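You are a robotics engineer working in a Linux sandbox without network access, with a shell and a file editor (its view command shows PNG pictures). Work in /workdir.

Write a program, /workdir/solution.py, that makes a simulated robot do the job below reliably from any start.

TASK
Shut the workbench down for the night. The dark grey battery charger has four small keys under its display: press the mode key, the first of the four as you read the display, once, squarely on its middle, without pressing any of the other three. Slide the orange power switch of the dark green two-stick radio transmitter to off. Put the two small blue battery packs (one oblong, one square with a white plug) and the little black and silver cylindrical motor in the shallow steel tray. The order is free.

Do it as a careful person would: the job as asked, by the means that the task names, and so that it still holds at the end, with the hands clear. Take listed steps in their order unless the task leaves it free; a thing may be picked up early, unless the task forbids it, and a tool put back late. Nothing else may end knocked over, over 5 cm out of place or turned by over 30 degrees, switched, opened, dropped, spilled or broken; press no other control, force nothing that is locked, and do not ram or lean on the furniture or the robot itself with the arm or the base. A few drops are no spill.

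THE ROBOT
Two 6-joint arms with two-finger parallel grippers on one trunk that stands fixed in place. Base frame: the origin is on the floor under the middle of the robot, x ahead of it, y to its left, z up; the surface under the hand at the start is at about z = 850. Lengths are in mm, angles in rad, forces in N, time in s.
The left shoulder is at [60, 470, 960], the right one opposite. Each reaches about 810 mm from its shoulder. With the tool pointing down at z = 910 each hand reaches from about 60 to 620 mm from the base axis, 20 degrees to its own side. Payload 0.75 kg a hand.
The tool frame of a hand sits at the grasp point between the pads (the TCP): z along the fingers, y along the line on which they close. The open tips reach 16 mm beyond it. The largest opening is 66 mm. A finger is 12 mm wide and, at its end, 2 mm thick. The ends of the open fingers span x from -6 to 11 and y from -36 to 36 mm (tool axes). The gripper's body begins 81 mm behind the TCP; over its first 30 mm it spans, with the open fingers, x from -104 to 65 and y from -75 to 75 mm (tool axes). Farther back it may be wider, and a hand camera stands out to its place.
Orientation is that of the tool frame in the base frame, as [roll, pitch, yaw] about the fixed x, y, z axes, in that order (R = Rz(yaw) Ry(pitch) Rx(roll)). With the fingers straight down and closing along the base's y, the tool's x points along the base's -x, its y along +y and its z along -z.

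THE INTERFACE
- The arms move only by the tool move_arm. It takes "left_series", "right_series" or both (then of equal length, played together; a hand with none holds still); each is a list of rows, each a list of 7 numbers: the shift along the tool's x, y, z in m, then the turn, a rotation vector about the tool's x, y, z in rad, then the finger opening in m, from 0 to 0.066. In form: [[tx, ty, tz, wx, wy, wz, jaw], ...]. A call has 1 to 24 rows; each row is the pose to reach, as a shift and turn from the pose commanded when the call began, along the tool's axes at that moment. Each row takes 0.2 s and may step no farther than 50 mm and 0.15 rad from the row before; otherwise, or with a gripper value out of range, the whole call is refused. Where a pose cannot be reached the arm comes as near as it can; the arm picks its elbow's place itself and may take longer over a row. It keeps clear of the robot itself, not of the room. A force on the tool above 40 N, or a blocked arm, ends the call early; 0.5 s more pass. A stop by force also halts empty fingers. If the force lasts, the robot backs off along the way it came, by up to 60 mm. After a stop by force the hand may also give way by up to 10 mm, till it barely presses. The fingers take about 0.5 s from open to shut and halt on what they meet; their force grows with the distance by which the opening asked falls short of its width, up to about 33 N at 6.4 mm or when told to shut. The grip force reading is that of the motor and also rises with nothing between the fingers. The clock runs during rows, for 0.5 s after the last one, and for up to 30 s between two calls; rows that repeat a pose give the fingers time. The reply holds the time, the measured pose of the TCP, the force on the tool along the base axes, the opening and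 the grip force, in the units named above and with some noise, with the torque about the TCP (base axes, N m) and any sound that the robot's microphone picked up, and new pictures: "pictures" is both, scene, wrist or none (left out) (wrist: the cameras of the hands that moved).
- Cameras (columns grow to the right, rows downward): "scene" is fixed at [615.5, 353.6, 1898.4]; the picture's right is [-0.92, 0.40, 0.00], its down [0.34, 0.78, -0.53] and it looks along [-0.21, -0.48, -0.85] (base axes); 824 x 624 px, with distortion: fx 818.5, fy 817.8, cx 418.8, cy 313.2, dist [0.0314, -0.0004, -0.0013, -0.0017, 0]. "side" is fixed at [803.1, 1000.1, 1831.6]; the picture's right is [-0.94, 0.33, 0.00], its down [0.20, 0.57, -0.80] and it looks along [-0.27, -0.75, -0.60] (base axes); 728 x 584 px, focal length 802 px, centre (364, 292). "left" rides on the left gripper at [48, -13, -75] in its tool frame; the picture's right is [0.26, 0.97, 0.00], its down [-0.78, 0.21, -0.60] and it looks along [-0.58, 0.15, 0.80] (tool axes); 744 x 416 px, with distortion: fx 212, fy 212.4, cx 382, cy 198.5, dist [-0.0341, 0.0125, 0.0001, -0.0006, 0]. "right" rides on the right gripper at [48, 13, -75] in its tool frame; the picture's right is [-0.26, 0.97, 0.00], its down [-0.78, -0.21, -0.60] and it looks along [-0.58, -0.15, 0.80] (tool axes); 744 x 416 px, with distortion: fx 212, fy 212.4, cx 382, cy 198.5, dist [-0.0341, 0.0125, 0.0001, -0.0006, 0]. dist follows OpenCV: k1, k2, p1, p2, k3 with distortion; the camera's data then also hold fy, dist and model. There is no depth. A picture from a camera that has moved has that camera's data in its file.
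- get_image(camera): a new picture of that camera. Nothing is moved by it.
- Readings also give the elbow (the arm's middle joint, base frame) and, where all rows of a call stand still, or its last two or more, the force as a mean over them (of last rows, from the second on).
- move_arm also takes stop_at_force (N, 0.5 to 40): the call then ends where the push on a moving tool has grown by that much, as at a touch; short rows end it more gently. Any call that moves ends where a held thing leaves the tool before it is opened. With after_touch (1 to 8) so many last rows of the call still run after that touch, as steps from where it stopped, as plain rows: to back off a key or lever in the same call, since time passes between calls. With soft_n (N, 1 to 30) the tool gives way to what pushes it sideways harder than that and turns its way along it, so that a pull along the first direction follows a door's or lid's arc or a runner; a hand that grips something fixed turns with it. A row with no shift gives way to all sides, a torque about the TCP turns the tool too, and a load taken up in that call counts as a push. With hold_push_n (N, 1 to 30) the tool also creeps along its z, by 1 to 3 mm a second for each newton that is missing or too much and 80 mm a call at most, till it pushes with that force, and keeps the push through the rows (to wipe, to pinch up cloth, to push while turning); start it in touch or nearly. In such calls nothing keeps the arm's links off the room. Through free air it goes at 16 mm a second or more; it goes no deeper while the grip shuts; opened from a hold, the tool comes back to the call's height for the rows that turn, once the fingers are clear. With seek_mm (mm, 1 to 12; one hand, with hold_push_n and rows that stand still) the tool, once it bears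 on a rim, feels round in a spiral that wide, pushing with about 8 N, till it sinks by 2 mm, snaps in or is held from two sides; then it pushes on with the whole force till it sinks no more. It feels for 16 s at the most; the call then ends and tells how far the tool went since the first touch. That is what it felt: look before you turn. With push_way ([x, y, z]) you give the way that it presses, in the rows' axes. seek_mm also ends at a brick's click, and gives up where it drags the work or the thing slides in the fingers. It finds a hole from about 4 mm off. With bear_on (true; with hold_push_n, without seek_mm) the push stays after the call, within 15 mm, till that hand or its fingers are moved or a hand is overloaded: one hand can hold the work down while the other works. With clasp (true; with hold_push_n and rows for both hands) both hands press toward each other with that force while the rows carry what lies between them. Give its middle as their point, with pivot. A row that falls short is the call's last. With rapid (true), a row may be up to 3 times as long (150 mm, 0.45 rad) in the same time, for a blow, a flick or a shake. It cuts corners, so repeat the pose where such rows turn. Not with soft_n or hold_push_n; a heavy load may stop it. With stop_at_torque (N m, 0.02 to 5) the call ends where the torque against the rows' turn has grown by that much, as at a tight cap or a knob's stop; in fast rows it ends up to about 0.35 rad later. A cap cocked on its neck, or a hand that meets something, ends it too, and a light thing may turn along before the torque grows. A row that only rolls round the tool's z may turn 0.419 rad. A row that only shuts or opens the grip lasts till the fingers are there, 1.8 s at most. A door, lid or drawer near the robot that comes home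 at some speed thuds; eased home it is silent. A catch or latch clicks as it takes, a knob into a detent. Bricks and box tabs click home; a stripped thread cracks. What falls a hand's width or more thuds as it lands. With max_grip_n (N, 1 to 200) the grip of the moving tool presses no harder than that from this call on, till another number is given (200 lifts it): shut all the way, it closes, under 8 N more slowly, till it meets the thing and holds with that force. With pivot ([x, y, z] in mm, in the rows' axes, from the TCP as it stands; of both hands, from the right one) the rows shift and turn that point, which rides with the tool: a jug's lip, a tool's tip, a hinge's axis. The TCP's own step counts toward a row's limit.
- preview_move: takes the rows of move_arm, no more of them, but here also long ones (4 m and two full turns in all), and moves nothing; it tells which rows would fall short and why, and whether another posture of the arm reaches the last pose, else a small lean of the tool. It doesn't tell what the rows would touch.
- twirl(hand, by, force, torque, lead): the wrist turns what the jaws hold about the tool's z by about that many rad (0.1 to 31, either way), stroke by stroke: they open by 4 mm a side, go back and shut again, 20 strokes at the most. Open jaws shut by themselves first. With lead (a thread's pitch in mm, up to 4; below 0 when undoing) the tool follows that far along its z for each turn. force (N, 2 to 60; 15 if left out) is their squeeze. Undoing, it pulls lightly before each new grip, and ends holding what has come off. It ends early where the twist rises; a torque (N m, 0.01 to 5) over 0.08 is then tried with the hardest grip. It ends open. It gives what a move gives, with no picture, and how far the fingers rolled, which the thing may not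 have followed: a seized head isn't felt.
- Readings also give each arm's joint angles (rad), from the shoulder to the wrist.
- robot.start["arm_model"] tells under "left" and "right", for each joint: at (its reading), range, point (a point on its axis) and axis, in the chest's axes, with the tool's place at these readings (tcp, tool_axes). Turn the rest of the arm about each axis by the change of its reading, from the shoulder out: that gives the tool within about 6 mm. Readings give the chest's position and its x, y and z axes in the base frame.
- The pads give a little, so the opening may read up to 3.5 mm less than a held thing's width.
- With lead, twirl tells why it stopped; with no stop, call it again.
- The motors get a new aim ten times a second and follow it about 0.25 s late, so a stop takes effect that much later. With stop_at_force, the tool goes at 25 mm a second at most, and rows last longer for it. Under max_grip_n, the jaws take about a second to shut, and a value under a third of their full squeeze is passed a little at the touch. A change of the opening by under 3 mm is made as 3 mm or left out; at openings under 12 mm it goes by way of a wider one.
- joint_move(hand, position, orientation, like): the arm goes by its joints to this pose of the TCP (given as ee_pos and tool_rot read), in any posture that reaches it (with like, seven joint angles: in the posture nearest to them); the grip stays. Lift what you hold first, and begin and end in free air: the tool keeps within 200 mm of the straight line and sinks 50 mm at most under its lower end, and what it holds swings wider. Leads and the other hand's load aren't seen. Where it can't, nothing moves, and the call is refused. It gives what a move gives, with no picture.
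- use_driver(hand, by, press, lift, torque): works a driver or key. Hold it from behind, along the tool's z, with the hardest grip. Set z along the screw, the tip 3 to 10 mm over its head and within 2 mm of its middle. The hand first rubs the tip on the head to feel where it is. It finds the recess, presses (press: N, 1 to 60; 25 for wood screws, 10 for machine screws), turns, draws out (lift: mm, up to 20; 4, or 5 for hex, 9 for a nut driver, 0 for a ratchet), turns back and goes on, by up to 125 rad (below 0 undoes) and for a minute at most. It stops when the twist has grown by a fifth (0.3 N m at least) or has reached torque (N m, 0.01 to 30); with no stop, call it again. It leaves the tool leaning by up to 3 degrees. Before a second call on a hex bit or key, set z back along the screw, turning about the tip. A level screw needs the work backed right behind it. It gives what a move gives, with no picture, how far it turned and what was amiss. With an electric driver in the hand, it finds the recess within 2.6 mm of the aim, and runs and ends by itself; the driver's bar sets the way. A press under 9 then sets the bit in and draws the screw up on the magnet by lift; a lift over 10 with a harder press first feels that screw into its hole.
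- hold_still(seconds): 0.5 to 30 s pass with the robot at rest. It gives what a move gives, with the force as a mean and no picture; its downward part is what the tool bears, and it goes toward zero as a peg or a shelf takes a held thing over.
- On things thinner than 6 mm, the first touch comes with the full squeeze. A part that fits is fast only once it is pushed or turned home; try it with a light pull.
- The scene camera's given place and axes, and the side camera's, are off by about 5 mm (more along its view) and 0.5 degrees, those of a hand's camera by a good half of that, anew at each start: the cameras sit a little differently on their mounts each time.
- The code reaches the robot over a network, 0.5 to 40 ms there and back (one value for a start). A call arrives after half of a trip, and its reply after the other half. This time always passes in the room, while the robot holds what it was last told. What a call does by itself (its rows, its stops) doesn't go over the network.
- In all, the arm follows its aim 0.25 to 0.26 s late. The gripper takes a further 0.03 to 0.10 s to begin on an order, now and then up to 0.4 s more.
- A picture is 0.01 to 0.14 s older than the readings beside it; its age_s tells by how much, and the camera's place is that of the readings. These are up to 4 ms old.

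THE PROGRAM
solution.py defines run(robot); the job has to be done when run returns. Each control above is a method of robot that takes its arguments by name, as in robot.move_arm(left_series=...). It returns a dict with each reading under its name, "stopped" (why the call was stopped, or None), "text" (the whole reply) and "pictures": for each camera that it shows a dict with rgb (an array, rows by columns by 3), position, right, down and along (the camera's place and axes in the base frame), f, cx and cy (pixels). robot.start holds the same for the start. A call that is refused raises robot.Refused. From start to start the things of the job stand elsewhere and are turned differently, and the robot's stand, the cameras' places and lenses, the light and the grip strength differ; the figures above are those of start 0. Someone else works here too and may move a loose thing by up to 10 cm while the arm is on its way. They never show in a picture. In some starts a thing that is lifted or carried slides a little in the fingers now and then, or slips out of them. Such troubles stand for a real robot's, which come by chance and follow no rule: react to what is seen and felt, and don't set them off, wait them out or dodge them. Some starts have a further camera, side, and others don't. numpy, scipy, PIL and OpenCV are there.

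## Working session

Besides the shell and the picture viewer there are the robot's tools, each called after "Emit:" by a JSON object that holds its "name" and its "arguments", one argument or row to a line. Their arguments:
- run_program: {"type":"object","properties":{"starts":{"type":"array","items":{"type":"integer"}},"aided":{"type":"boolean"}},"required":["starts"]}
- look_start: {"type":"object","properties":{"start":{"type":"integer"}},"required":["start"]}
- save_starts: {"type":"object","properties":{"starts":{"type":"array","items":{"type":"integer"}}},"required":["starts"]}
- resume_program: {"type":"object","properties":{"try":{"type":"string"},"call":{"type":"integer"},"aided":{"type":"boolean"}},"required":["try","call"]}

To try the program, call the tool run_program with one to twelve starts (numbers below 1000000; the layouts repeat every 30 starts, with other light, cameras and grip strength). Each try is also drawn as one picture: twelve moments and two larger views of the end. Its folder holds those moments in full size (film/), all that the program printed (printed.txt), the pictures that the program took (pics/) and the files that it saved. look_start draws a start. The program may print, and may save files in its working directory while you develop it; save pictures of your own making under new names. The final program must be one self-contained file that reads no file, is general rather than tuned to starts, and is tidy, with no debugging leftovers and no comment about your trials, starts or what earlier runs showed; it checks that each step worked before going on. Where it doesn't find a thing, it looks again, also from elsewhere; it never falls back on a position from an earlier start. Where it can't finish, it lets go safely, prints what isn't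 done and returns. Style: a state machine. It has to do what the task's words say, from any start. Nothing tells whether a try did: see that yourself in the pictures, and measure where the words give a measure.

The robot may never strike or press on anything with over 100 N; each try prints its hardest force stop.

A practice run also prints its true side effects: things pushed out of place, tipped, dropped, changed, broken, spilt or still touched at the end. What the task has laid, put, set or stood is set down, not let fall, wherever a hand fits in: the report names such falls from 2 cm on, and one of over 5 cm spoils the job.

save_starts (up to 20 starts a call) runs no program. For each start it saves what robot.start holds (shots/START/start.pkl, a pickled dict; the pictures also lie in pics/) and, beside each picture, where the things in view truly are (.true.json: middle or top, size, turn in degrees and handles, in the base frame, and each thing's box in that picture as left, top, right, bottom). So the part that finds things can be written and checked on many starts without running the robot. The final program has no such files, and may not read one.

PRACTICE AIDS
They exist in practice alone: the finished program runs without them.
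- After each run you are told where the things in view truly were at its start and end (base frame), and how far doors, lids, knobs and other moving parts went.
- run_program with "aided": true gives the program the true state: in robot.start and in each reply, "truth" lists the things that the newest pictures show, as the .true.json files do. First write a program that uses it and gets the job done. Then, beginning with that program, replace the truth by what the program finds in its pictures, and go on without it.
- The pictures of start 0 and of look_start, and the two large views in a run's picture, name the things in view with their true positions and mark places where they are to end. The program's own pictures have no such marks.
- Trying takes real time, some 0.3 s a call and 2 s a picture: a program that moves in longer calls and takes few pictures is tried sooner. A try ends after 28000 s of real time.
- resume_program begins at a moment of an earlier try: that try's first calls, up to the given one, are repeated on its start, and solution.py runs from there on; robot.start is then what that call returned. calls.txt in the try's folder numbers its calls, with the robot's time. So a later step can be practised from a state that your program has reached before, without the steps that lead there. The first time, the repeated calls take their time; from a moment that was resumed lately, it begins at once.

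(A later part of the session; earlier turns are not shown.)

Emit:
{"name": "resume_program", "arguments": {
  "try": "020_start17",
  "call": 87,
  "aided": true
}}

```text
start 17: the program ran to its end; ended at 2362 s after 1794 calls; force stops 1, the hardest at 40 N; side effects: none; picture: runs/038_start17/film.png
truly, at the start (base frame, mm): charger mode key middle [759.0, -262.0, 883.0], slid to -0.0 (shut 0.0, open 1.0); radio power switch middle [452.0, 180.0, 892.0], slid to 10.0 (shut 0.0, open 10.0); flat battery pack middle [370.0, -147.0, 856.0], turned 7.0 degrees; steel parts tray top [466.0, -50.0, 852.0], turned -90.0 degrees; small battery pack middle [330.0, 60.0, 855.0], turned 156.0 degrees; brushless motor middle [413.0, -220.0, 858.0], turned 92.0 degrees; charger minus key middle [761.0, -280.0, 883.0], slid to -0.0 (shut 0.0, open 1.0); charger plus key middle [764.0, -298.0, 883.0], slid to -0.0 (shut 0.0, open 1.0); charger start key middle [766.0, -315.0, 883.0], slid to -0.0 (shut 0.0, open 1.0); steering stick middle [480.0, 134.0, 913.0], turned to 0.0 degrees (shut 0.0, open 25.0); throttle stick middle [480.0, 226.0, 913.0], turned to -0.0 degrees (shut 0.0, open 25.0); radio transmitter middle [480.0, 180.0, 869.0], turned -90.0 degrees; steel parts tray middle [466.0, -50.0, 860.0], turned -90.0 degrees; front left wheel middle [581.0, -432.0, 938.0], turned to -0.0 degrees (shut 0.0, open 360.0)
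truly, at the end (base frame, mm): charger mode key middle [767.0, -259.0, 883.0], slid to -0.0 (shut 0.0, open 1.0); radio power switch middle [440.0, 180.0, 892.0], slid to -0.0 (shut 0.0, open 10.0); flat battery pack middle [458.0, -78.0, 858.0], turned 51.0 degrees; steel parts tray top [466.0, -50.0, 852.0], turned -90.0 degrees; small battery pack middle [460.0, -22.0, 857.0], turned 171.0 degrees; brushless motor middle [484.0, -54.0, 860.0], turned 92.0 degrees; charger minus key middle [769.0, -277.0, 883.0], slid to -0.0 (shut 0.0, open 1.0); charger plus key middle [770.0, -295.0, 883.0], slid to -0.0 (shut 0.0, open 1.0); charger start key middle [772.0, -313.0, 883.0], slid to -0.0 (shut 0.0, open 1.0); rear right wheel middle [736.0, -330.0, 966.0], turned to -0.0 degrees (shut 0.0, open 360.0); battery charger middle [813.0, -281.0, 881.0], turned 115.0 degrees; crawler battery socket middle [682.0, -343.0, 948.0], turned 90.0 degrees; cream pack plug middle [690.0, -308.0, 1009.0], turned 96.0 degrees; pack wire middle [829.0, -181.0, 884.0]; battery strap middle [675.0, -318.0, 1003.0], turned to 180.0 degrees (shut 0.0, open 180.0); pack wire middle [689.0, -335.0, 1003.0]
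truly, parts that move: charger mode key slides from 0 (shut) to 1 (open) mm: -0 at the start, -0 to 1.2 on the way, -0 at the end; radio power switch slides from 0 (shut) to 10 (open) mm: 10 at the start, -0 to 10 on the way, -0 at the end; charger minus key slides from 0 (shut) to 1 (open) mm: -0 at the start, -0 to -0 on the way, -0 at the end; charger plus key slides from 0 (shut) to 1 (open) mm: -0 at the start, -0 to -0 on the way, -0 at the end; charger start key slides from 0 (shut) to 1 (open) mm: -0 at the start, -0 to -0 on the way, -0 at the end; steering stick turns from 0 (shut) to 25 (open) degrees: 0 at the start, 0 to 0 on the way, 0 at the end; throttle stick turns from 0 (shut) to 25 (open) degrees: -0 at the start, -0 to -0 on the way, 0 at the end; front left wheel turns from 0 (shut) to 360 (open) degrees: -0 at the start, -0 to -0 on the way, -0 at the end
6 12 0 {'1': 32, '2': 1, 'x0': 2, '1(2)': 1} [ 1.8  0.  -2.1] [0.7 0.1 0.3]
9 13 0 {'1': 29, '2': 5, 'x0': 1, '1(2)': 1} [ 1.6  0.  -2.2] [0.7 0.1 0.4]
4 11 0 {'1': 32, '1(2)': 1, '2': 2, 'x0': 1} [ 1.6  0.  -2. ] [0.7 0.  0.4]
6 10 9 {'1': 26, '1/0': 2, '2': 5, '1(2)': 2, 'x0': 1} [ 2.1  0.  -2.1] [1.1 0.1 0.2]
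9 11 9 {'2': 14, '1': 17, '3': 1, '4(-1)': 1, '2/0': 2, '1/0': 1} [ 2.2  0.1 -2.2] [0.9 0.3 0.2]
```

Emit:
{"name": "resume_program", "arguments": {
  "try": "020_start14",
  "call": 80,
  "aided": true
}}

```text
start 14: the program ran to its end; ended at 2493 s after 2016 calls; force stops 1, the hardest at 40 N; side effects: none; picture: runs/039_start14/film.png
truly, at the start (base frame, mm): charger mode key middle [758.0, -312.0, 883.0], slid to -0.0 (shut 0.0, open 1.0); radio power switch middle [458.0, 130.0, 892.0], slid to 10.0 (shut 0.0, open 10.0); flat battery pack middle [385.0, -128.0, 856.0], turned -121.0 degrees; steel parts tray top [472.0, -100.0, 852.0], turned -90.0 degrees; small battery pack middle [296.0, -30.0, 855.0], turned 14.0 degrees; brushless motor middle [336.0, -220.0, 858.0], turned 84.0 degrees; charger minus key middle [761.0, -330.0, 883.0], slid to -0.0 (shut 0.0, open 1.0); charger plus key middle [764.0, -348.0, 883.0], slid to -0.0 (shut 0.0, open 1.0); charger start key middle [766.0, -366.0, 883.0], slid to -0.0 (shut 0.0, open 1.0); steering stick middle [486.0, 84.0, 913.0], turned to 0.0 degrees (shut 0.0, open 25.0); throttle stick middle [486.0, 176.0, 913.0], turned to -0.0 degrees (shut 0.0, open 25.0); radio transmitter middle [486.0, 130.0, 869.0], turned -90.0 degrees; steel parts tray middle [472.0, -100.0, 860.0], turned -90.0 degrees; cleaning brush middle [632.0, 200.0, 867.0], turned -10.0 degrees; front left wheel middle [581.0, -482.0, 938.0], turned to -0.0 degrees (shut 0.0, open 360.0)
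truly, at the end (base frame, mm): charger mode key middle [762.0, -311.0, 883.0], slid to -0.0 (shut 0.0, open 1.0); radio power switch middle [446.0, 130.0, 892.0], slid to -0.0 (shut 0.0, open 10.0); flat battery pack middle [470.0, -129.0, 858.0], turned -92.0 degrees; steel parts tray top [472.0, -100.0, 852.0], turned -90.0 degrees; small battery pack middle [466.0, -70.0, 857.0], turned 14.0 degrees; brushless motor middle [488.0, -101.0, 860.0], turned 100.0 degrees; charger minus key middle [764.0, -329.0, 883.0], slid to -0.0 (shut 0.0, open 1.0); charger plus key middle [767.0, -347.0, 883.0], slid to -0.0 (shut 0.0, open 1.0); charger start key middle [769.0, -365.0, 883.0], slid to -0.0 (shut 0.0, open 1.0); rear right wheel middle [736.0, -380.0, 966.0], turned to -0.0 degrees (shut 0.0, open 360.0); battery charger middle [809.0, -332.0, 881.0], turned 151.0 degrees; crawler battery socket middle [682.0, -393.0, 948.0], turned 90.0 degrees; cream pack plug middle [690.0, -358.0, 1009.0], turned 96.0 degrees; battery strap middle [675.0, -368.0, 1003.0], turned to 180.0 degrees (shut 0.0, open 180.0); controller lead middle [684.0, -399.0, 971.0]; controller lead middle [680.0, -399.0, 971.0]
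truly, parts that move: charger mode key slides from 0 (shut) to 1 (open) mm: -0 at the start, -0 to 1.2 on the way, -0 at the end; radio power switch slides from 0 (shut) to 10 (open) mm: 10 at the start, -0 to 10 on the way, -0 at the end; charger minus key slides from 0 (shut) to 1 (open) mm: -0 at the start, -0 to -0 on the way, -0 at the end; charger plus key slides from 0 (shut) to 1 (open) mm: -0 at the start, -0 to -0 on the way, -0 at the end; charger start key slides from 0 (shut) to 1 (open) mm: -0 at the start, -0 to -0 on the way, -0 at the end; steering stick turns from 0 (shut) to 25 (open) degrees: 0 at the start, 0 to 0 on the way, 0 at the end; throttle stick turns from 0 (shut) to 25 (open) degrees: -0 at the start, -0 to -0 on the way, -0 at the end; front left wheel turns from 0 (shut) to 360 (open) degrees: -0 at the start, -0 to -0 on the way, -0 at the end
6 12 0 {'1': 23, '1(2)': 10, '2': 1, '1/0': 1, '2(2)': 1} [ 0.3  0.  -4. ] [0.8 0.  0.4]
9 13 0 {'1': 24, '2': 5, 'x0': 1, '2(2)': 1, '1(2)': 5} [-0.1  0.  -4.1] [0.9 0.1 0.4]
4 11 0 {'1': 18, '1/0(2)': 1, '1(2)': 15, '2/0(2)': 1, '2': 1} [ 0.2  0.  -4. ] [1.  0.  0.4]
6 10 9 {'1/0': 6, '2': 5, '1': 22, '6(-1)': 1, '1(2)': 2} [ 0.6  0.  -4.1] [0.8 0.1 0.3]
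9 11 9 {'1': 18, '2/0': 3, '2': 7, '1/0': 4, 'x0': 1, '1(2)': 3} [ 0.8  0.  -4.1] [0.8 0.1 0.3]
```

```bash
cd /workdir/dev; ls; wc -l p[1-6]_*.py tail.py; cat p6_job.py
```

```text
base2.py
c1.py
ed.py
ev.py
ex3.py
gap.py
k1.py
k2.py
k3.py
lib.py
m1.py
m2.py
m3.py
m4.py
m5.py
m6.py
m7.py
mk
mkx.py
model.py
n1.py
n10.py
n2.py
n3.py
n4.py
n5.py
n6.py
n7.py
n8.py
n9.py
o1.py
o2.py
o3.py
o4.py
o5.py
o6.py
o7.py
o8.py
old
out
p1_geom.py
p2_cam.py
p3_arm.py
p4_find.py
p5_plan.py
p6_job.py
q1.py
q10.py
q11.py
q12.py
q13.py
q14.py
q15.py
q16.py
q17.py
q18.py
q2.py
q3.py
q4.py
q5.py
q6.py
q7.py
q8.py
q9.py
r1.py
r2.py
r3.py
reg.py
rp.py
sheet.py
t4.py
t5.py
t6.py
tail.py
var.sh
x1.py
xb1.py
xb2.py
xb3.py
xb4.py
xb5.py
  140 p1_geom.py
  312 p2_cam.py
  233 p3_arm.py
  239 p4_find.py
  205 p5_plan.py
  414 p6_job.py
   37 tail.py
 1580 total


# ---------------------------------------------------------------------------------------------- the job

# Place of the TCP, then heading, lean and roll in degrees, for the right hand; the left one mirrors them.
SURVEY = [(280, -330, 1110, 0, 0, 0), (300, -130, 1110, 50, 10, 30), (390, -30, 1115, 70, 25, 110),
          (520, -160, 1115, 20, 38, 145), (370, -290, 1150, -5, 25, 0), (430, -480, 1115, 30, 15, -60),
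          (560, -330, 1120, 25, 42, -145)]
PARKED = (260, -600, 1130, -30, 0, 0)
NEAR_BENCH, FAR_BENCH = (np.array([420, -50]), (200, 520)), (np.array([700, -50]), (170, 520))
WAYS = [-UP, np.array([0.4, 0.4, -1]), np.array([0.4, -0.4, -1]), np.array([-0.3, 0, -1])]
SHAPES = {"tray": TRAY, "transmitter": TRANSMITTER, **ITEMS}
SHOULDER_PLAY = 0.052
ATTEMPTS, TIME_LIMIT = 6, 1200


class Job:
    """The state machine: each state is a method that does one step, checks it, and returns the next state."""

    def __init__(self, robot):
        self.robot, self.room = robot, Room()
        self.arms = [Arm(robot, side, self.room) for side in ("right", "left")]
        self.calibration = Calibration(self.arms)
        self.fits, self.not_charger = {}, []
        self.attempts = dict.fromkeys(["survey", *ITEMS, "switch", "key"], 0)
        self.done, self.carried, self.set_in = set(), set(), set()
        self.task = self.grasp = self.delivery = self.trail = self.plan = self.panel = self.car = None

    def run(self):
        after_trouble = {self.recover: self.let_go, self.let_go: self.choose, self.finish: None}
        state = self.choose
        while state:
            try:
                state = state()
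            except (Trouble, self.robot.Refused) as trouble:
                print(f"{self.task}: {trouble}")
                state = after_trouble.get(state, self.recover)
        left = [task for task in self.attempts if task not in self.done]
        print("Not done: " + ", ".join(left) if left else "The workbench is shut down.")

    # ------------------------------------------------------------------ moving and looking

    def station(self, x, y, z, heading, lean, roll, **options):
        mirror = 1 if self.arm.side == "right" else -1
        R = tool_frame(deg(heading * mirror), deg(lean), deg(roll * mirror))
        self.arm.travel(self.arm.chain.inverse(R, np.array([x, y * mirror, z])), **options)

    def use(self, arm):
        """Works with this arm from now on, with the other one out of the way."""
        if arm is not self.arm:
            self.station(*PARKED)
            self.arm = arm

    def glance(self):
        view = self.arm.view()
        self.calibration.add(view, 8)
        self.room.carve(view)
        return view

    def look(self, point, distance, way, arms=None):
        """Brings a hand camera to bear on a point."""
        plans = [(*plan_look(arm, point, distance, way), arm) for arm in arms or self.arms]
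        q, cost, arm = min(plans, key=lambda plan: plan[1] + 15 * (plan[2] is not self.arm))
        if np.isinf(cost):
            raise Trouble("no safe place to look from")
        self.use(arm)
        arm.jaw = OPEN
        arm.travel(q, pictures="wrist")
        return self.glance()

    def note(self, name, fit):
        self.fits[name] = fit
        self.room.note(name, fit, SHAPES[name].boxes)

    def in_tray(self, places, margin=0.0):
        return (np.abs(self.fits["tray"].to_own(places)[..., :2]) < TRAY_INSIDE / 2 + margin).all(-1)

    def open_to(self, name):
        """Where a thing may lie: not where another one is known to be."""
        def allowed(places):
            good = np.ones(places.shape[:-1], bool)
            if name in ITEMS:
                good &= away_from(places, [self.fits[n].position for n in ITEMS if n != name and n in self.fits], 16)
                if "transmitter" in self.fits:
                    good &= (np.abs(self.fits["transmitter"].to_own(places)[..., :2] - [-18, 0]) > [75, 86]).any(-1)
                if "tray" in self.fits and name == "motor":
                    good &= ~self.in_tray(places, 6)
            return good
        return allowed

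    def still_there(self, name, view):
        """Tells whether the view shows a thing about where it was, and notes its exact place."""
        old, shape = self.fits[name], SHAPES[name]
        new = shape.settle([view], old)
        moved = np.linalg.norm(new.position - old.position)
        same = moved < 13 and new.score > (max(shape.least, 0.72 * old.score) if moved > 4 else 0.7 * shape.least)
        print(name, "%.2f -> %.2f" % (old.score, new.score), (new.position - old.position)[:2]) if not same or moved > 3 else 0
        if same:
            self.note(name, new)
        return same

    def relocate(self, name):
        """Finds a thing in a close view: near its last place, or else wherever a new round of looks shows it."""
        for attempt, way in enumerate(WAYS):
            if attempt == 2 or name not in self.fits:
                self.take_stock(self.tour(8), [name])
            if name not in self.fits:
                continue
            for _ in range(2):
                last = self.fits[name].position
                view = self.look(last, 210, way)
                fit = spot({name: SHAPES[name]}, [view], last, 150, self.open_to(name)).get(name)
                if fit is None:
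                    break
                self.note(name, fit)
                if np.linalg.norm(fit.position - last) < 40:
                    self.room.update()
                    return view
        raise Trouble(f"the {name} is not to be seen")

    def tour(self, search):
        """Views of the whole bench from both hands."""
        views = []
        for arm in self.arms[::-1]:
            self.use(arm)
            arm.jaw = OPEN
            for station in SURVEY:
                self.station(*station, pictures="wrist")
                views.append(arm.view())
                self.calibration.add(views[-1], search)
        return views

    def take_stock(self, views, names):
        for group in (("tray", "transmitter"), ("square pack", "oblong pack"), ("motor",)):
            sought = {name: SHAPES[name] for name in group if name in names}
            for name, fit in spot(sought, views, *NEAR_BENCH, self.open_to(group[0]), doubt=0.4).items():
                self.note(name, fit)

    def place_car(self):
        """The model car is tall and open, so that its hull is too rough to pass close by; its own shape is not."""
        self.car = CAR.settle(self.calibration.views, self.car)
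        print("car", self.car) if self.car.score < 0.31 else 0
        if self.car.score > CAR.least:
            self.room.fill("car", self.car.to_base(CAR_SURFACE))
        self.room.update()

    # ------------------------------------------------------------------ states: in general

    def choose(self):
        tasks = self.attempts if "survey" in self.done else ["survey"]
        waiting = [task for task in tasks if task not in self.done and self.attempts[task] < ATTEMPTS]
        if not waiting or self.arm.reply["t"] > TIME_LIMIT:
            return self.finish
        self.task = min(waiting, key=lambda task: self.attempts[task] // 3)
        self.attempts[self.task] += 1
        for arm in self.arms:
            arm.clicks = 0
        return {"survey": self.survey, "switch": self.find_switch, "key": self.find_key}.get(self.task, self.find_item)

    def survey(self):
        for arm in self.arms:
            arm.anchor()
        views = self.tour(26)
        if self.calibration.polish() > 0.01:
            raise Trouble("the views of the bench don't agree")
        for view in views:
            self.room.carve(view)
        self.take_stock(views, SHAPES)
        self.car = CAR.pick(views, *FAR_BENCH)
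        self.place_car()
        self.done.add("survey")
        return self.check_tray

    def recover(self):
        """Takes what the hand still holds back the way it came."""
        if self.trail is not None and self.holds():
            self.arm.follow(self.trail[np.abs(self.trail - self.arm.q).max(1).argmin()::-1], 12, free=False)
        return self.let_go

    def let_go(self):
        """Opens the fingers, low over the bench if they hold something, and draws the hand back."""
        arm, laden, self.trail = self.arm, self.trail is not None, None
        if self.task == "key" and arm.clicks:
            self.done.add("key")
        if laden:
            place = arm.point(self.grasp.middle)
            below = np.r_[place[:2], BENCH_Z + ITEMS[self.task].height]
            self.note(self.task, Fit(below, self.fits[self.task].yaw, 0.0))
            if self.holds():
                arm.shift(below - place, 10, free=False)
                arm.grip(arm.opening + 8)
        arm.draw_back(55)
        return self.check_tray if laden else self.choose

    def finish(self):
        self.station(*PARKED)

    # ------------------------------------------------------------------ states: packs and motor

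    def check_tray(self):
        """Looks where the tray stands, and which of the things that the hand has carried lie in it."""
        view, found = self.relocate("tray"), {}
        middle, shapes = self.fits["tray"].position, {name: IN_TRAY[name] for name in self.carried}
        for attempt, way in enumerate(WAYS[:3]):
            if attempt and self.carried - set(found):
                view = self.look(middle, 190, way)
            found = spot(shapes, [view], middle, 70, lambda places: self.in_tray(places, -6), 0.9, found)
            found = {name: fit for name, fit in found.items() if name in self.set_in or fit.score > 1.2 * shapes[name].least}
        print("in tray", *("%s %.2f" % (n[:3], f.score) for n, f in found.items())) if len(found) != len(self.carried) or len(found) == 3 else 0
        for name, fit in found.items():
            self.fits[name] = fit
            self.room.note(name, fit, IN_TRAY[name].boxes)
        self.done = (self.done - self.carried) | set(found)
        return self.choose

    def holds(self):
        return self.grasp.widths[0] - 4.5 < self.arm.opening < self.grasp.widths[1] + 2

    def last_item(self):
        return self.done.issuperset(set(ITEMS) - {self.task})

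    def find_item(self):
        self.relocate(self.task)
        self.carried.discard(self.task)
        self.set_in.discard(self.task)
        return self.hover

    def hover(self):
        name, planned = self.task, self.fits[self.task]
        self.grasp = grasp = plan_fetch(self.arms, name, planned, self.fits["tray"], self.last_item())
        if grasp is None:
            self.look(planned.position, 200, WAYS[self.attempts[name] % len(WAYS)])
            raise Trouble("no clear way to take it to the tray")
        self.use(grasp.arm)
        self.arm.jaw = grasp.opening
        self.arm.travel(self.arm.posture(grasp.R, grasp.tcp - HOVER * grasp.R[:, 2]), pictures="wrist")
        if not self.still_there(name, self.glance()):
            raise Trouble("it is no longer where it was")
        now = self.fits[name]
        spin = turn(2, now.yaw - planned.yaw)
        grasp.R, grasp.tcp = spin @ grasp.R, now.position + spin @ (grasp.tcp - planned.position)
        return self.take_hold

    def take_hold(self):
        arm, grasp = self.arm, self.grasp
        arm.home_in(grasp.R, grasp.tcp - 24 * grasp.R[:, 2], 2.0, pace=15)
        arm.line(grasp.R, grasp.tcp, 8, free=False, pictures="wrist")
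        arm.grip(0)
        if not self.holds():
            width = arm.opening
            arm.grip(grasp.opening)
            raise Trouble(f"the fingers closed to {width:.0f} mm")
        self.carried.add(self.task)
        self.trail = arm.straight(grasp.R, grasp.tcp + CARRY * UP)
        arm.follow(self.trail, 10, pictures="wrist")
        return self.carry

    def carry(self):
        arm, tray = self.arm, self.fits["tray"]
        R, tcp = arm.chain.forward(arm.q)
        tcp[2] = self.grasp.tcp[2] + CARRY
        self.delivery = plan_delivery(self.grasp, R, tcp, tray, self.last_item())
        if self.delivery is None:
            raise Trouble("no way into the tray from here")
        self.trail = np.vstack([self.trail, self.delivery.path])
        arm.follow(self.delivery.path, 22, pictures="wrist")
        if match([arm.view()], TRAY.layers, tray.position, 4, TRAY.cell, [tray.yaw]).score < 0.8 * TRAY.least:
            raise Trouble("the tray is no longer where it was")
        return self.set_down

    def set_down(self):
        arm, R, tcp = self.arm, self.delivery.R, self.delivery.tcp
        arm.home_in(R, tcp + (CARRY - 6) * UP, 2.0)
        arm.line(R, tcp - UP, 7, free=False)
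        if not self.holds():
            raise Trouble("it is no longer between the fingers")
        arm.grip(arm.opening + 8)
        self.trail = None
        self.set_in.add(self.task)
        spin = R @ self.grasp.R.T
        old = self.fits[self.task]
        self.note(self.task, Fit(tcp + R @ self.grasp.middle, old.yaw + np.arctan2(spin[1, 0], spin[0, 0]), old.score))
        arm.line(R, tcp + CARRY * UP, 10)
        return self.check_tray

    # ------------------------------------------------------------------ states: transmitter

    def knob_place(self, view):
        radio = self.fits["transmitter"]
        knob = KNOB.settle([view], Fit(radio.to_base([-33, 0, 3.5]), radio.yaw, 0))
        print("knob", radio.to_own(knob.position), knob.score)
        if knob.score < KNOB.least:
            raise Trouble("the switch is not to be seen")
        return radio.to_own(knob.position)

    def find_switch(self):
        knob = self.knob_place(self.relocate("transmitter"))
        if knob[0] < SWITCH_OFF + 2:
            self.done.add("switch")
            return self.choose
        plans = [(*plan_slide(arm, self.fits["transmitter"], knob), arm) for arm in self.arms]
        self.plan, cost, arm = min(plans, key=lambda plan: plan[1])
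        if np.isinf(cost):
            raise Trouble("it is out of reach")
        self.use(arm)
        return self.slide_switch

    def slide_switch(self):
        arm, planned = self.arm, self.fits["transmitter"]
        R, start, end = self.plan
        arm.travel(arm.posture(R, start + HOVER * UP), pictures="wrist")
        if not self.still_there("transmitter", self.glance()):
            raise Trouble("the transmitter is no longer where it was")
        radio = self.fits["transmitter"]
        start, end = (radio.to_base(planned.to_own(place)) for place in (start, end))
        arm.grip(0)
        arm.home_in(R, start + 12 * UP, 1.5, pace=15)
        arm.home_in(R, start, 1.0, pace=6, pictures="wrist")
        arm.line(R, end + 4 * unit(end - start), 4, free=False, pictures="wrist")
        print("slide", radio.to_own(arm.point(np.zeros(3))) - radio.to_own(end))
        arm.line(R, start + 4 * UP, 10)
        arm.line(R, start + HOVER * UP, 20)
        return self.choose

    # ------------------------------------------------------------------ states: charger

    def sight_panel(self, view):
        """Finds the keys anew in a close view, at the distance at which their pattern has the right size."""
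        fit = CHARGER.settle([view], self.panel)
        ray = unit(fit.position - view.position)
        self.panel = max((match([view], CHARGER.layers, fit.position + farther * ray, 1.5, CHARGER.cell,
                                fit.yaw + deg(np.arange(-1, 1.1, 0.5))) for farther in range(-6, 7)),
                         key=lambda f: f.score)
        print("panel", self.panel, "%.0f" % np.linalg.norm(fit.position - view.position))
        if self.panel.score < CHARGER.least:
            raise Trouble("the keys are not to be seen from close by")

    def find_key(self):
        others = [*(fit.position for fit in (self.car, *self.fits.values())), *self.not_charger[-2:]]
        self.panel = CHARGER.search(self.calibration.views, *FAR_BENCH, lambda places: away_from(places, others, 95))
        arm = min(self.arms, key=lambda a: np.linalg.norm(a.chain.shoulder - self.panel.position))
        for way in WAYS[:3]:
            view = self.look(self.panel.position, 200, way - 2 * key_normal(self.panel), [arm])
            if (rough := CHARGER.search([view], self.panel.position, 30)).score > 2.3 * CHARGER.least:
                break
        else:
            self.not_charger.append(self.panel.position)
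            raise Trouble("the keys are not to be seen")
        self.panel = CHARGER.settle([view], rough)
        print("panel %.2f" % rough.score, self.panel)
        self.room.fill("charger", self.panel.to_base(CHARGER_SURFACE))
        self.place_car()
        self.plan = plan_press(arm, self.panel)
        if self.plan is None:
            raise Trouble("there is no clear way to it")
        return self.aim_at_key

    def aim_at_key(self):
        arm, R = self.arm, self.plan
        arm.grip(0)
        for stage in KEY_SIGHTS:
            tcp = press_place(R, self.panel, *stage)
            if stage == KEY_SIGHTS[0]:
                arm.travel(arm.posture(R, tcp), pictures="wrist")
            else:
                arm.line(R, tcp, 8, pictures="wrist")
            self.sight_panel(arm.view())
        corner = press_corner(R, self.panel)
        for stage in KEY_CREEP:
            arm.nudge(R, corner, press_place(R, self.panel, *stage) + R @ corner)
        for _ in range(7):
            height, miss, sweep = self.over_key()
            if arm.clicks or height < 4 or miss < 0.6:
                break
            arm.nudge(R, corner, key_middle(self.panel) - max(height - 1, 6) * unit(sweep))
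        print("aim", self.over_key()[:2])
        return self.press_key if self.over_key()[1] < 1.5 else self.leave_key

    def over_key(self):
        """How far the shoulder has to sweep the fingertips down to the key, by how much they'd miss, and its lever."""
        arm, middle = self.arm, key_middle(self.panel)
        sweep = arm.chain.levers(arm.q, middle)[1]
        to_go = middle - arm.point(press_corner(self.plan, self.panel))
        return to_go @ unit(sweep), np.linalg.norm(np.cross(to_go, unit(sweep))), sweep

    def press_key(self):
        """One stroke of the shoulder, whose softness turns what lies beyond the key into a light push."""
        height, _, sweep = self.over_key()
        for stroke in (height + 9, 6, 6, 6):
            if not self.arm.clicks:
                self.arm.swing(stroke / np.linalg.norm(sweep), round(stroke / 2.6))
                print("press", self.over_key()[:2], (self.arm.point(press_corner(self.plan, self.panel)) - key_middle(self.panel)) @ turn(2, self.panel.yaw) @ turn(1, -PANEL_SLOPE))
        return self.leave_key

    def leave_key(self):
        """Lifts the fingertips well off before any other joint turns back, so that they can't dip onto it again."""
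        arm, R = self.arm, self.plan
        arm.swing(arm.read[1] - arm.sent[1] - SHOULDER_PLAY)
        for _ in range(6):
            if self.over_key()[0] > 8:
                break
            arm.swing(-0.01)
        arm.friction.note(arm.q, np.array([0, -1, 0, 0, 0, 0]), arm.read - arm.sent)
        arm.line(R, press_place(R, self.panel, KEY_SIGHTS[1][0], 10), 8, pictures="wrist")
        arm.line(R, press_place(R, self.panel, *KEY_SIGHTS[0]), 10)
        if not arm.clicks:
            raise Trouble("it did not click")
        self.done.add("key")
        return self.check_tray


def run(robot):
    Job(robot).run()
```

```bash
cd /workdir/dev; cat p1_geom.py p3_arm.py
```

```text
"""Shuts the workbench down: packs and motor into the tray, transmitter off, charger mode key pressed.

Lengths are in mm and angles in rad, in the base frame. The arms are soft and their readings are some degrees
off, so the program first calibrates them on the bench top's mottling and then works from the hand cameras.
"""
from dataclasses import dataclass
from functools import lru_cache

import cv2
import numpy as np
from scipy import ndimage
from scipy.optimize import least_squares, lsq_linear
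from scipy.spatial.transform import Rotation

BENCH_Z = 850.0
UP = np.array([0.0, 0.0, 1.0])
OPEN = 66.0
TIP = 16.0
deg = np.radians


class Trouble(Exception):
    """A step did not work out."""


# ---------------------------------------------------------------------------------------------- geometry

def turn(axis, angle):
    """Rotation matrices about x, y or z (axis 0, 1, 2), for any array of angles."""
    angle = np.asarray(angle, float)
    a, b = (axis + 1) % 3, (axis + 2) % 3
    R = np.zeros(angle.shape + (3, 3))
    R[..., axis, axis] = 1
    R[..., a, a] = R[..., b, b] = np.cos(angle)
    R[..., b, a], R[..., a, b] = np.sin(angle), -np.sin(angle)
    return R


def flipped(R):
    return np.swapaxes(R, -1, -2)


def unit(v):
    return v / np.linalg.norm(v, axis=-1, keepdims=True)


def wrap(angle, period=2 * np.pi):
    return (angle + period / 2) % period - period / 2


def short_of(wanted, have):
    return np.maximum(0, wanted - have)


def angle_between(ways, way):
    """In degrees."""
    return np.degrees(np.arccos(np.clip(unit(ways) @ unit(way), -1, 1)))


def away_from(places, others, distance):
    """Which places are farther than a distance from all the others, as seen from above."""
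    return np.all([np.ones(places.shape[:-1]), *(np.linalg.norm((places - other)[..., :2], axis=-1) > distance
                                                 for other in others)], axis=0)


def squared_up(axes):
    """The rotation matrix whose columns are nearest to the three given axes."""
    u, _, vt = np.linalg.svd(np.array(axes, float).T)
    return u @ vt


def combinations(*values):
    return [v.ravel() for v in np.meshgrid(*values, indexing="ij")]


def tool_frame(heading, lean, roll):
    """Tool axes that lean from straight down toward a heading, and are then rolled about the fingers."""
    return turn(2, heading) @ turn(1, np.pi - np.asarray(lean)) @ turn(2, roll)


def block(middle, size):
    """The corners of a box."""
    return np.array(middle, float) + np.stack(combinations(*[[-s / 2, s / 2] for s in size]), 1)


def box_surface(middle, size, pitch):
    grid = np.stack(combinations(*[np.linspace(-s / 2, s / 2, int(s / pitch) + 2) for s in size]), 1)
    return grid[np.isclose(np.abs(grid), np.array(size) / 2).any(1)] + middle


class Chain:
    """Kinematics of one arm: waist, shoulder, elbow and a roll-pitch-roll wrist, zero when stretched along x."""

    def __init__(self, model, chest):
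        used = [0, 1, 3, 4, 5, 6]
        points = np.array(model["point"])[used] + chest
        tcp = np.array(model["tcp"]) + chest
        self.shoulder = points[1]
        self.upper, self.fore, self.hand = np.linalg.norm(np.diff([*points[[1, 2, 4]], tcp], axis=0), axis=1)
        angles = self.inverse(squared_up(model["tool_axes"]), tcp)
        sense = np.sign((self.joint_axes(angles)[0] * np.array(model["axis"])[used]).sum(1))
        ends = angles + sense * (np.array(model["range"])[used].T - np.array(model["at"])[used])
        self.low, self.high = ends.min(0), ends.max(0)

    def links(self, q):
        """Elbow, wrist, tool axes and TCP."""
        upper = turn(2, q[..., 0]) @ turn(1, q[..., 1])
        fore = upper @ turn(1, q[..., 2])
        R = fore @ turn(0, q[..., 3]) @ turn(1, q[..., 4]) @ turn(0, q[..., 5]) @ turn(1, np.pi / 2)
        elbow = self.shoulder + self.upper * upper[..., 0]
        wrist = elbow + self.fore * fore[..., 0]
        return elbow, wrist, R, wrist + self.hand * R[..., 2]

    def forward(self, q):
        return self.links(q)[2:]

    def inverse(self, R, tcp):
        """Joint angles with the elbow up; NaN where the pose is out of reach."""
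        d = tcp - self.hand * R[..., 2] - self.shoulder
        cosine = ((d ** 2).sum(-1) - self.upper ** 2 - self.fore ** 2) / (2 * self.upper * self.fore)
        bend = np.arccos(np.where(np.abs(cosine) <= 1, cosine, np.nan))
        waist = np.arctan2(d[..., 1], d[..., 0])
        pitch = (-np.arctan2(d[..., 2], np.hypot(d[..., 0], d[..., 1]))
                 - np.arctan2(self.fore * np.sin(bend), self.upper + self.fore * np.cos(bend)))
        M = flipped(turn(2, waist) @ turn(1, pitch + bend)) @ R @ turn(1, -np.pi / 2)
        return np.stack([waist, pitch, bend, np.arctan2(M[..., 1, 0], -M[..., 2, 0]),
                         np.arccos(np.clip(M[..., 0, 0], -1, 1)), np.arctan2(M[..., 0, 1], M[..., 0, 2])], -1)

    def joint_axes(self, q):
        """Each joint's axis, and a point on it."""
        elbow, wrist, R, _ = self.links(q)
        side = turn(2, q[0])[:, 1]
        across = (turn(2, q[0]) @ turn(1, q[1] + q[2]) @ turn(0, q[3]))[:, 1]
        axes = np.array([UP, side, side, unit(wrist - elbow), across, R[:, 2]])
        return axes, np.array([self.shoulder, self.shoulder, elbow, wrist, wrist, wrist])

    def levers(self, q, point):
        """How a point that rides on the hand moves with each joint (6 x 3)."""
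        axes, origins = self.joint_axes(q)
        return np.cross(axes, point - origins)


# ---------------------------------------------------------------------------------------------- motion

# The robot leaves up to a millimetre of a move undone till the next one; a small roll to and fro makes it finish.
WIGGLE = np.array([0, 0, 0, 0, 0, 0.026])


class Stopped(Trouble):
    """The robot ended a move early."""


def crowding(gaps):
    """A cost that grows with every point that comes near something; about the worst shortfall from 25 mm."""
    return np.cbrt((short_of(25, gaps) ** 3).sum(-1))


class Friction:
    """Learns how far each joint comes to rest from its command, by posture and by the way it last turned."""

    SAG = np.array([0, 0.010, 0.005, 0, 0, 0])
    BAND = np.array([0.003, 0.018, 0.010, 0.004, 0.004, 0.005])

    def __init__(self):
        self.seen = []

    def note(self, q, way, lag):
        self.seen = self.seen[-79:] + [(q, way, lag)]

    def lag(self, q, way):
        """Reading less command, for rows of joint angles and of the ways (1 or -1) that the joints turn."""
        lag = self.SAG - self.BAND * way
        if not self.seen:
            return lag
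        old_q, old_way, old_lag = map(np.array, zip(*self.seen))
        age = np.arange(len(old_q), 0, -1.0)
        all_q, all_way, all_age = np.r_[old_q, q], np.r_[old_way, way], np.r_[age, np.zeros(len(q))]
        apart = (((all_q[:, None] - old_q) * [0.5, 1, 1, 1, 0.7, 0.4]) ** 2).sum(-1)
        alike = 1 + 0.5 * np.exp(-apart) + 0.08 * np.exp(-10 * apart - np.abs(all_age[:, None] - age) / 3)
        for j in range(6):
            used = np.flatnonzero(old_way[:, j])
            kernel = alike[:, used] * (1 + all_way[:, j, None] * old_way[used, j])
            surprise = old_lag[used, j] - self.SAG[j] + self.BAND[j] * old_way[used, j]
            lag[:, j] += kernel[len(old_q):] @ np.linalg.solve(kernel[used] + 0.05 * np.eye(len(used)), surprise)
        return lag


class Arm:
    """One arm, moved in calibrated joint angles with the joints' friction allowed for."""

    def __init__(self, robot, side, room):
        self.robot, self.side, self.room = robot, side, room
        self.chain = Chain(robot.start["arm_model"][side], np.round(robot.start["chest position"]))
        self.friction = Friction()
        self.error, self.way, self.clicks = np.zeros(12), np.zeros(6), 0
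        self.take(robot.start)
        self.sent, self.jaw = self.read, self.opening
        R, tcp = self.chain.forward(self.read)
        camera = robot.start["pictures"][side]
        self.seat_axes = R.T @ squared_up([camera[k] for k in ("right", "down", "along")])
        self.seat = R.T @ (np.array(camera["position"]) - tcp)

    def take(self, reply):
        self.reply, self.opening = reply, reply[self.side + "_opening"]
        self.clicks += str(reply.get("heard")).count("click")
        R = Rotation.from_euler("xyz", reply[self.side + "_tool_rot"]).as_matrix()
        self.read = self.chain.inverse(R, np.array(reply[self.side + "_ee_pos"]))

    @property
    def q(self):
        return self.read + self.error[:6]

    def point(self, on_tool):
        R, tcp = self.chain.forward(self.q)
        return tcp + R @ on_tool

    def camera_pose(self, angles, error):
        R, tcp = self.chain.forward(angles + error[:6])
        return R @ cv2.Rodrigues(error[6:9])[0] @ self.seat_axes, tcp + R @ (self.seat + error[9:])

    def posture(self, R, tcp):
        """Joint angles for poses of the tool; NaN where the arm would be strained."""
        q = self.chain.inverse(R, tcp)
        read = q - self.error[:6]
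        good = ((read > self.chain.low + 0.07) & (read < self.chain.high - 0.07)).all(-1)
        good &= (read[..., 2] > 0.36) & (read[..., 2] < 2.5) & (np.abs(read[..., 3]) < 1.5) & (read[..., 4] > 0.22)
        return np.where(good[..., None], q, np.nan)

    def gaps(self, q, points, ignore=None):
        """How far the given points of the hand, and points of the forearm, are from the bench and what is on it."""
        elbow, wrist, R, tcp = self.chain.links(q)
        hand = points @ flipped(R) + tcp[..., None, :]
        forearm = elbow[..., None, :] + np.linspace(0, 1, 21)[:, None] * (wrist - elbow)[..., None, :]
        return np.concatenate([np.minimum(self.room.distance(hand, ignore), hand[..., 2] - BENCH_Z),
                               self.room.distance(forearm) - 26], axis=-1)

    def clearance(self, q, points, ignore=None):
        return self.gaps(q, points, ignore).min(-1)

    def anchor(self):
        """Gives the arm an absolute command, so that the rows that follow start from a known one."""
        R, tcp = self.chain.forward(self.read)
        self.sent = self.read
        self.take(self.robot.joint_move(hand=self.side, position=tcp.tolist(),
                                        orientation=Rotation.from_matrix(R).as_euler("xyz").tolist(),
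                                        like=list(map(float, self.reply[self.side + "_joint angles"]))))

    def strides(self, path, pace):
        """The length of each step of a path, in rows."""
        R, tcp = self.chain.forward(path)
        turned = Rotation.from_matrix(flipped(R[:-1]) @ R[1:]).magnitude()
        return np.maximum(np.linalg.norm(np.diff(tcp, axis=0), axis=1) / pace, turned / 0.145)

    def send(self, commands, **options):
        """Plays commanded joint angles, one row each."""
        commands = np.vstack([self.sent, commands])
        while (long := np.flatnonzero(self.strides(commands, 48) > 1)).size:
            commands = np.insert(commands, long + 1, (commands[long] + commands[long + 1]) / 2, axis=0)
        pictures = options.pop("pictures", "none")
        for first in range(1, len(commands), 24):
            batch = commands[first:first + 24]
            (R0, tcp0), (R, tcp) = self.chain.forward(self.sent), self.chain.forward(batch)
            rows = np.c_[(tcp - tcp0) @ R0 / 1000, Rotation.from_matrix(R0.T @ R).as_rotvec(),
                         np.full(len(batch), min(self.jaw, OPEN) / 1000)]
            self.take(self.robot.move_arm(**{self.side + "_series": rows.tolist()}, **options,
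                                          pictures=pictures if first + 24 >= len(commands) else "none"))
            self.sent = batch[-1]
            if self.reply["stopped"]:
                why = self.reply["stopped"]
                self.anchor()
                raise Stopped(why)

    def commands(self, path, pace):
        """Rows for a close-spaced path of joint angles, at most pace mm apart, and the way each joint turns last."""
        path = np.vstack([self.q, path])
        length = np.r_[0, np.cumsum(self.strides(path, pace) + 1e-9)]
        speed = np.ones(int(length[-1] * 1.04) + 2)
        speed[0], speed[-1] = 0.6, 0.35
        marks = np.r_[0, np.cumsum(speed)] / speed.sum() * length[-1]
        rows = np.stack([np.interp(marks, length, joint) for joint in path.T], 1)
        way = np.zeros_like(rows)
        for k, step in enumerate(np.diff(rows, axis=0)):
            way[k + 1] = np.where(np.abs(step) > 1e-4, np.sign(step), way[k])
        way = way[1:] * (np.ptp(rows, axis=0) > 0.001)
        return np.where(way == 0, self.sent, rows[1:] - self.error[:6] - self.friction.lag(rows[1:], way)), way[-1]

    def follow(self, path, pace=40.0, free=True, **options):
        """Moves along a path; a move that ends in free air teaches the friction model."""
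        commands, way = self.commands(path, pace)
        self.way = np.where(way == 0, self.way, way)
        self.send(np.vstack([commands, commands[-1] + WIGGLE * free, commands[-1]]), **options)
        if free:
            self.friction.note(self.q, way, self.read - self.sent)

    def travel(self, goal, **options):
        """Goes to a posture by the least crowded of some paths that rise and swing aside at either end."""
        points = hand_points(max(self.jaw, self.opening))

        def leg(start, end):
            path = np.linspace(start, end, int(np.abs((end - start) * [1, 1, 0.7, 0.3, 0.3, 0.2]).max() / 0.015) + 2)[1:]
            return path, (crowding(self.gaps(path, points)) ** 3).sum() + 3 * len(path)

        detours = np.array([(0, 0), (0, 0.12), (0, 0.28), (0, 0.45), (0.1, 0.15), (-0.1, 0.15), (0.16, 0.3), (-0.16, 0.3)])
        detours = np.pad(detours * [1, -1], ((0, 0), (0, 4)))
        outs, ins = [leg(self.q, self.q + by) for by in detours], [leg(goal + by, goal) for by in detours]
        best, lowest = None, np.inf
        for a, b in sorted(np.ndindex(len(outs), len(ins)), key=lambda pair: outs[pair[0]][1] + ins[pair[1]][1]):
            if outs[a][1] + ins[b][1] < lowest:
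                legs = outs[a], leg(self.q + detours[a], goal + detours[b]), ins[b]
                if (cost := sum(part[1] for part in legs)) < lowest:
                    best, lowest = np.vstack([part[0] for part in legs]), cost
        self.follow(best, pace=40 if self.clearance(best, points).min() > 20 else 20, **options)

    def straight(self, R, tcp):
        """The path on which the TCP goes straight to a place while the tool turns evenly to the given axes."""
        R0, start = self.chain.forward(self.q)
        share = np.linspace(0, 1, 25)[1:, None]
        axes = R0 @ Rotation.from_rotvec(share * Rotation.from_matrix(R0.T @ R).as_rotvec()).as_matrix()
        path = self.chain.inverse(axes, start + share * (tcp - start))
        if np.isnan(path).any() or np.abs(np.diff(path, axis=0)).max() > 0.5:
            raise Trouble("a straight move is out of reach")
        return path

    def line(self, R, tcp, pace, **options):
        self.follow(self.straight(R, tcp), pace, **options)

    def home_in(self, R, tcp, tolerance, pace=10.0, tries=3, **options):
        """Goes straight to a pose, and corrects till the fingertips are within the tolerance."""
        for _ in range(tries):
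            self.line(R, tcp, pace, **options)
            miss = np.linalg.norm(self.point(PAD) - tcp - R @ PAD)
            if miss < tolerance:
                break
        return miss

    def nudge(self, R, on_tool, place):
        """A small step of a point of the tool to a place. It is exact, since none of the large joints turns back."""
        point, large = self.point(on_tool), np.arange(6) < 3
        twist = Rotation.from_matrix(R @ self.chain.forward(self.q)[0].T).as_rotvec()
        step = lsq_linear(np.c_[self.chain.levers(self.q, point), 30 * self.chain.joint_axes(self.q)[0]].T,
                          np.r_[place - point, 30 * twist], method="bvls",
                          bounds=(np.where(large & (self.way > 0), 0, -1), np.where(large & (self.way < 0), 0, 1))).x
        way = np.where(np.abs(step) > 0.002, np.sign(step), self.way)
        command = self.sent + step + 0.6 * Friction.BAND * (way - self.way)
        self.way = way
        self.send([command + WIGGLE, command - WIGGLE, command])

    def swing(self, angle, rows=1):
        """Turns the shoulder's command alone; the hand sinks with a positive angle."""
        self.send(self.sent + np.linspace(0, angle, rows + 1)[1:, None] * [0, 1, 0, 0, 0, 0])

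    def draw_back(self, distance):
        """Takes the hand away from what it was at: along the fingers, upward or in between, as there is room."""
        R, tcp = self.chain.forward(self.q)
        goals = self.chain.inverse(R, tcp + distance * unit(np.linspace(-R[:, 2], UP, 5)))
        paths = [np.linspace(self.q, goal, 12)[1:] for goal in (*goals, self.q - [0, distance / 600, 0, 0, 0, 0])
                 if not np.isnan(goal).any()]
        self.follow(min(paths, key=lambda path: crowding(self.gaps(path, hand_points(self.opening))).sum()), 12)

    def shift(self, by, pace=20.0, **options):
        R, tcp = self.chain.forward(self.q)
        self.line(R, tcp + by, pace, **options)

    def grip(self, opening, **options):
        self.jaw = opening
        self.send(np.tile(self.sent, (4, 1)), **options)

    def view(self):
        """The picture that came with the last move, or else a new one."""
        pictures = self.reply.get("pictures") or {}
        if self.side not in pictures:
            pictures = self.robot.get_image(camera=self.side)["pictures"]
        return View(self, pictures[self.side])
```

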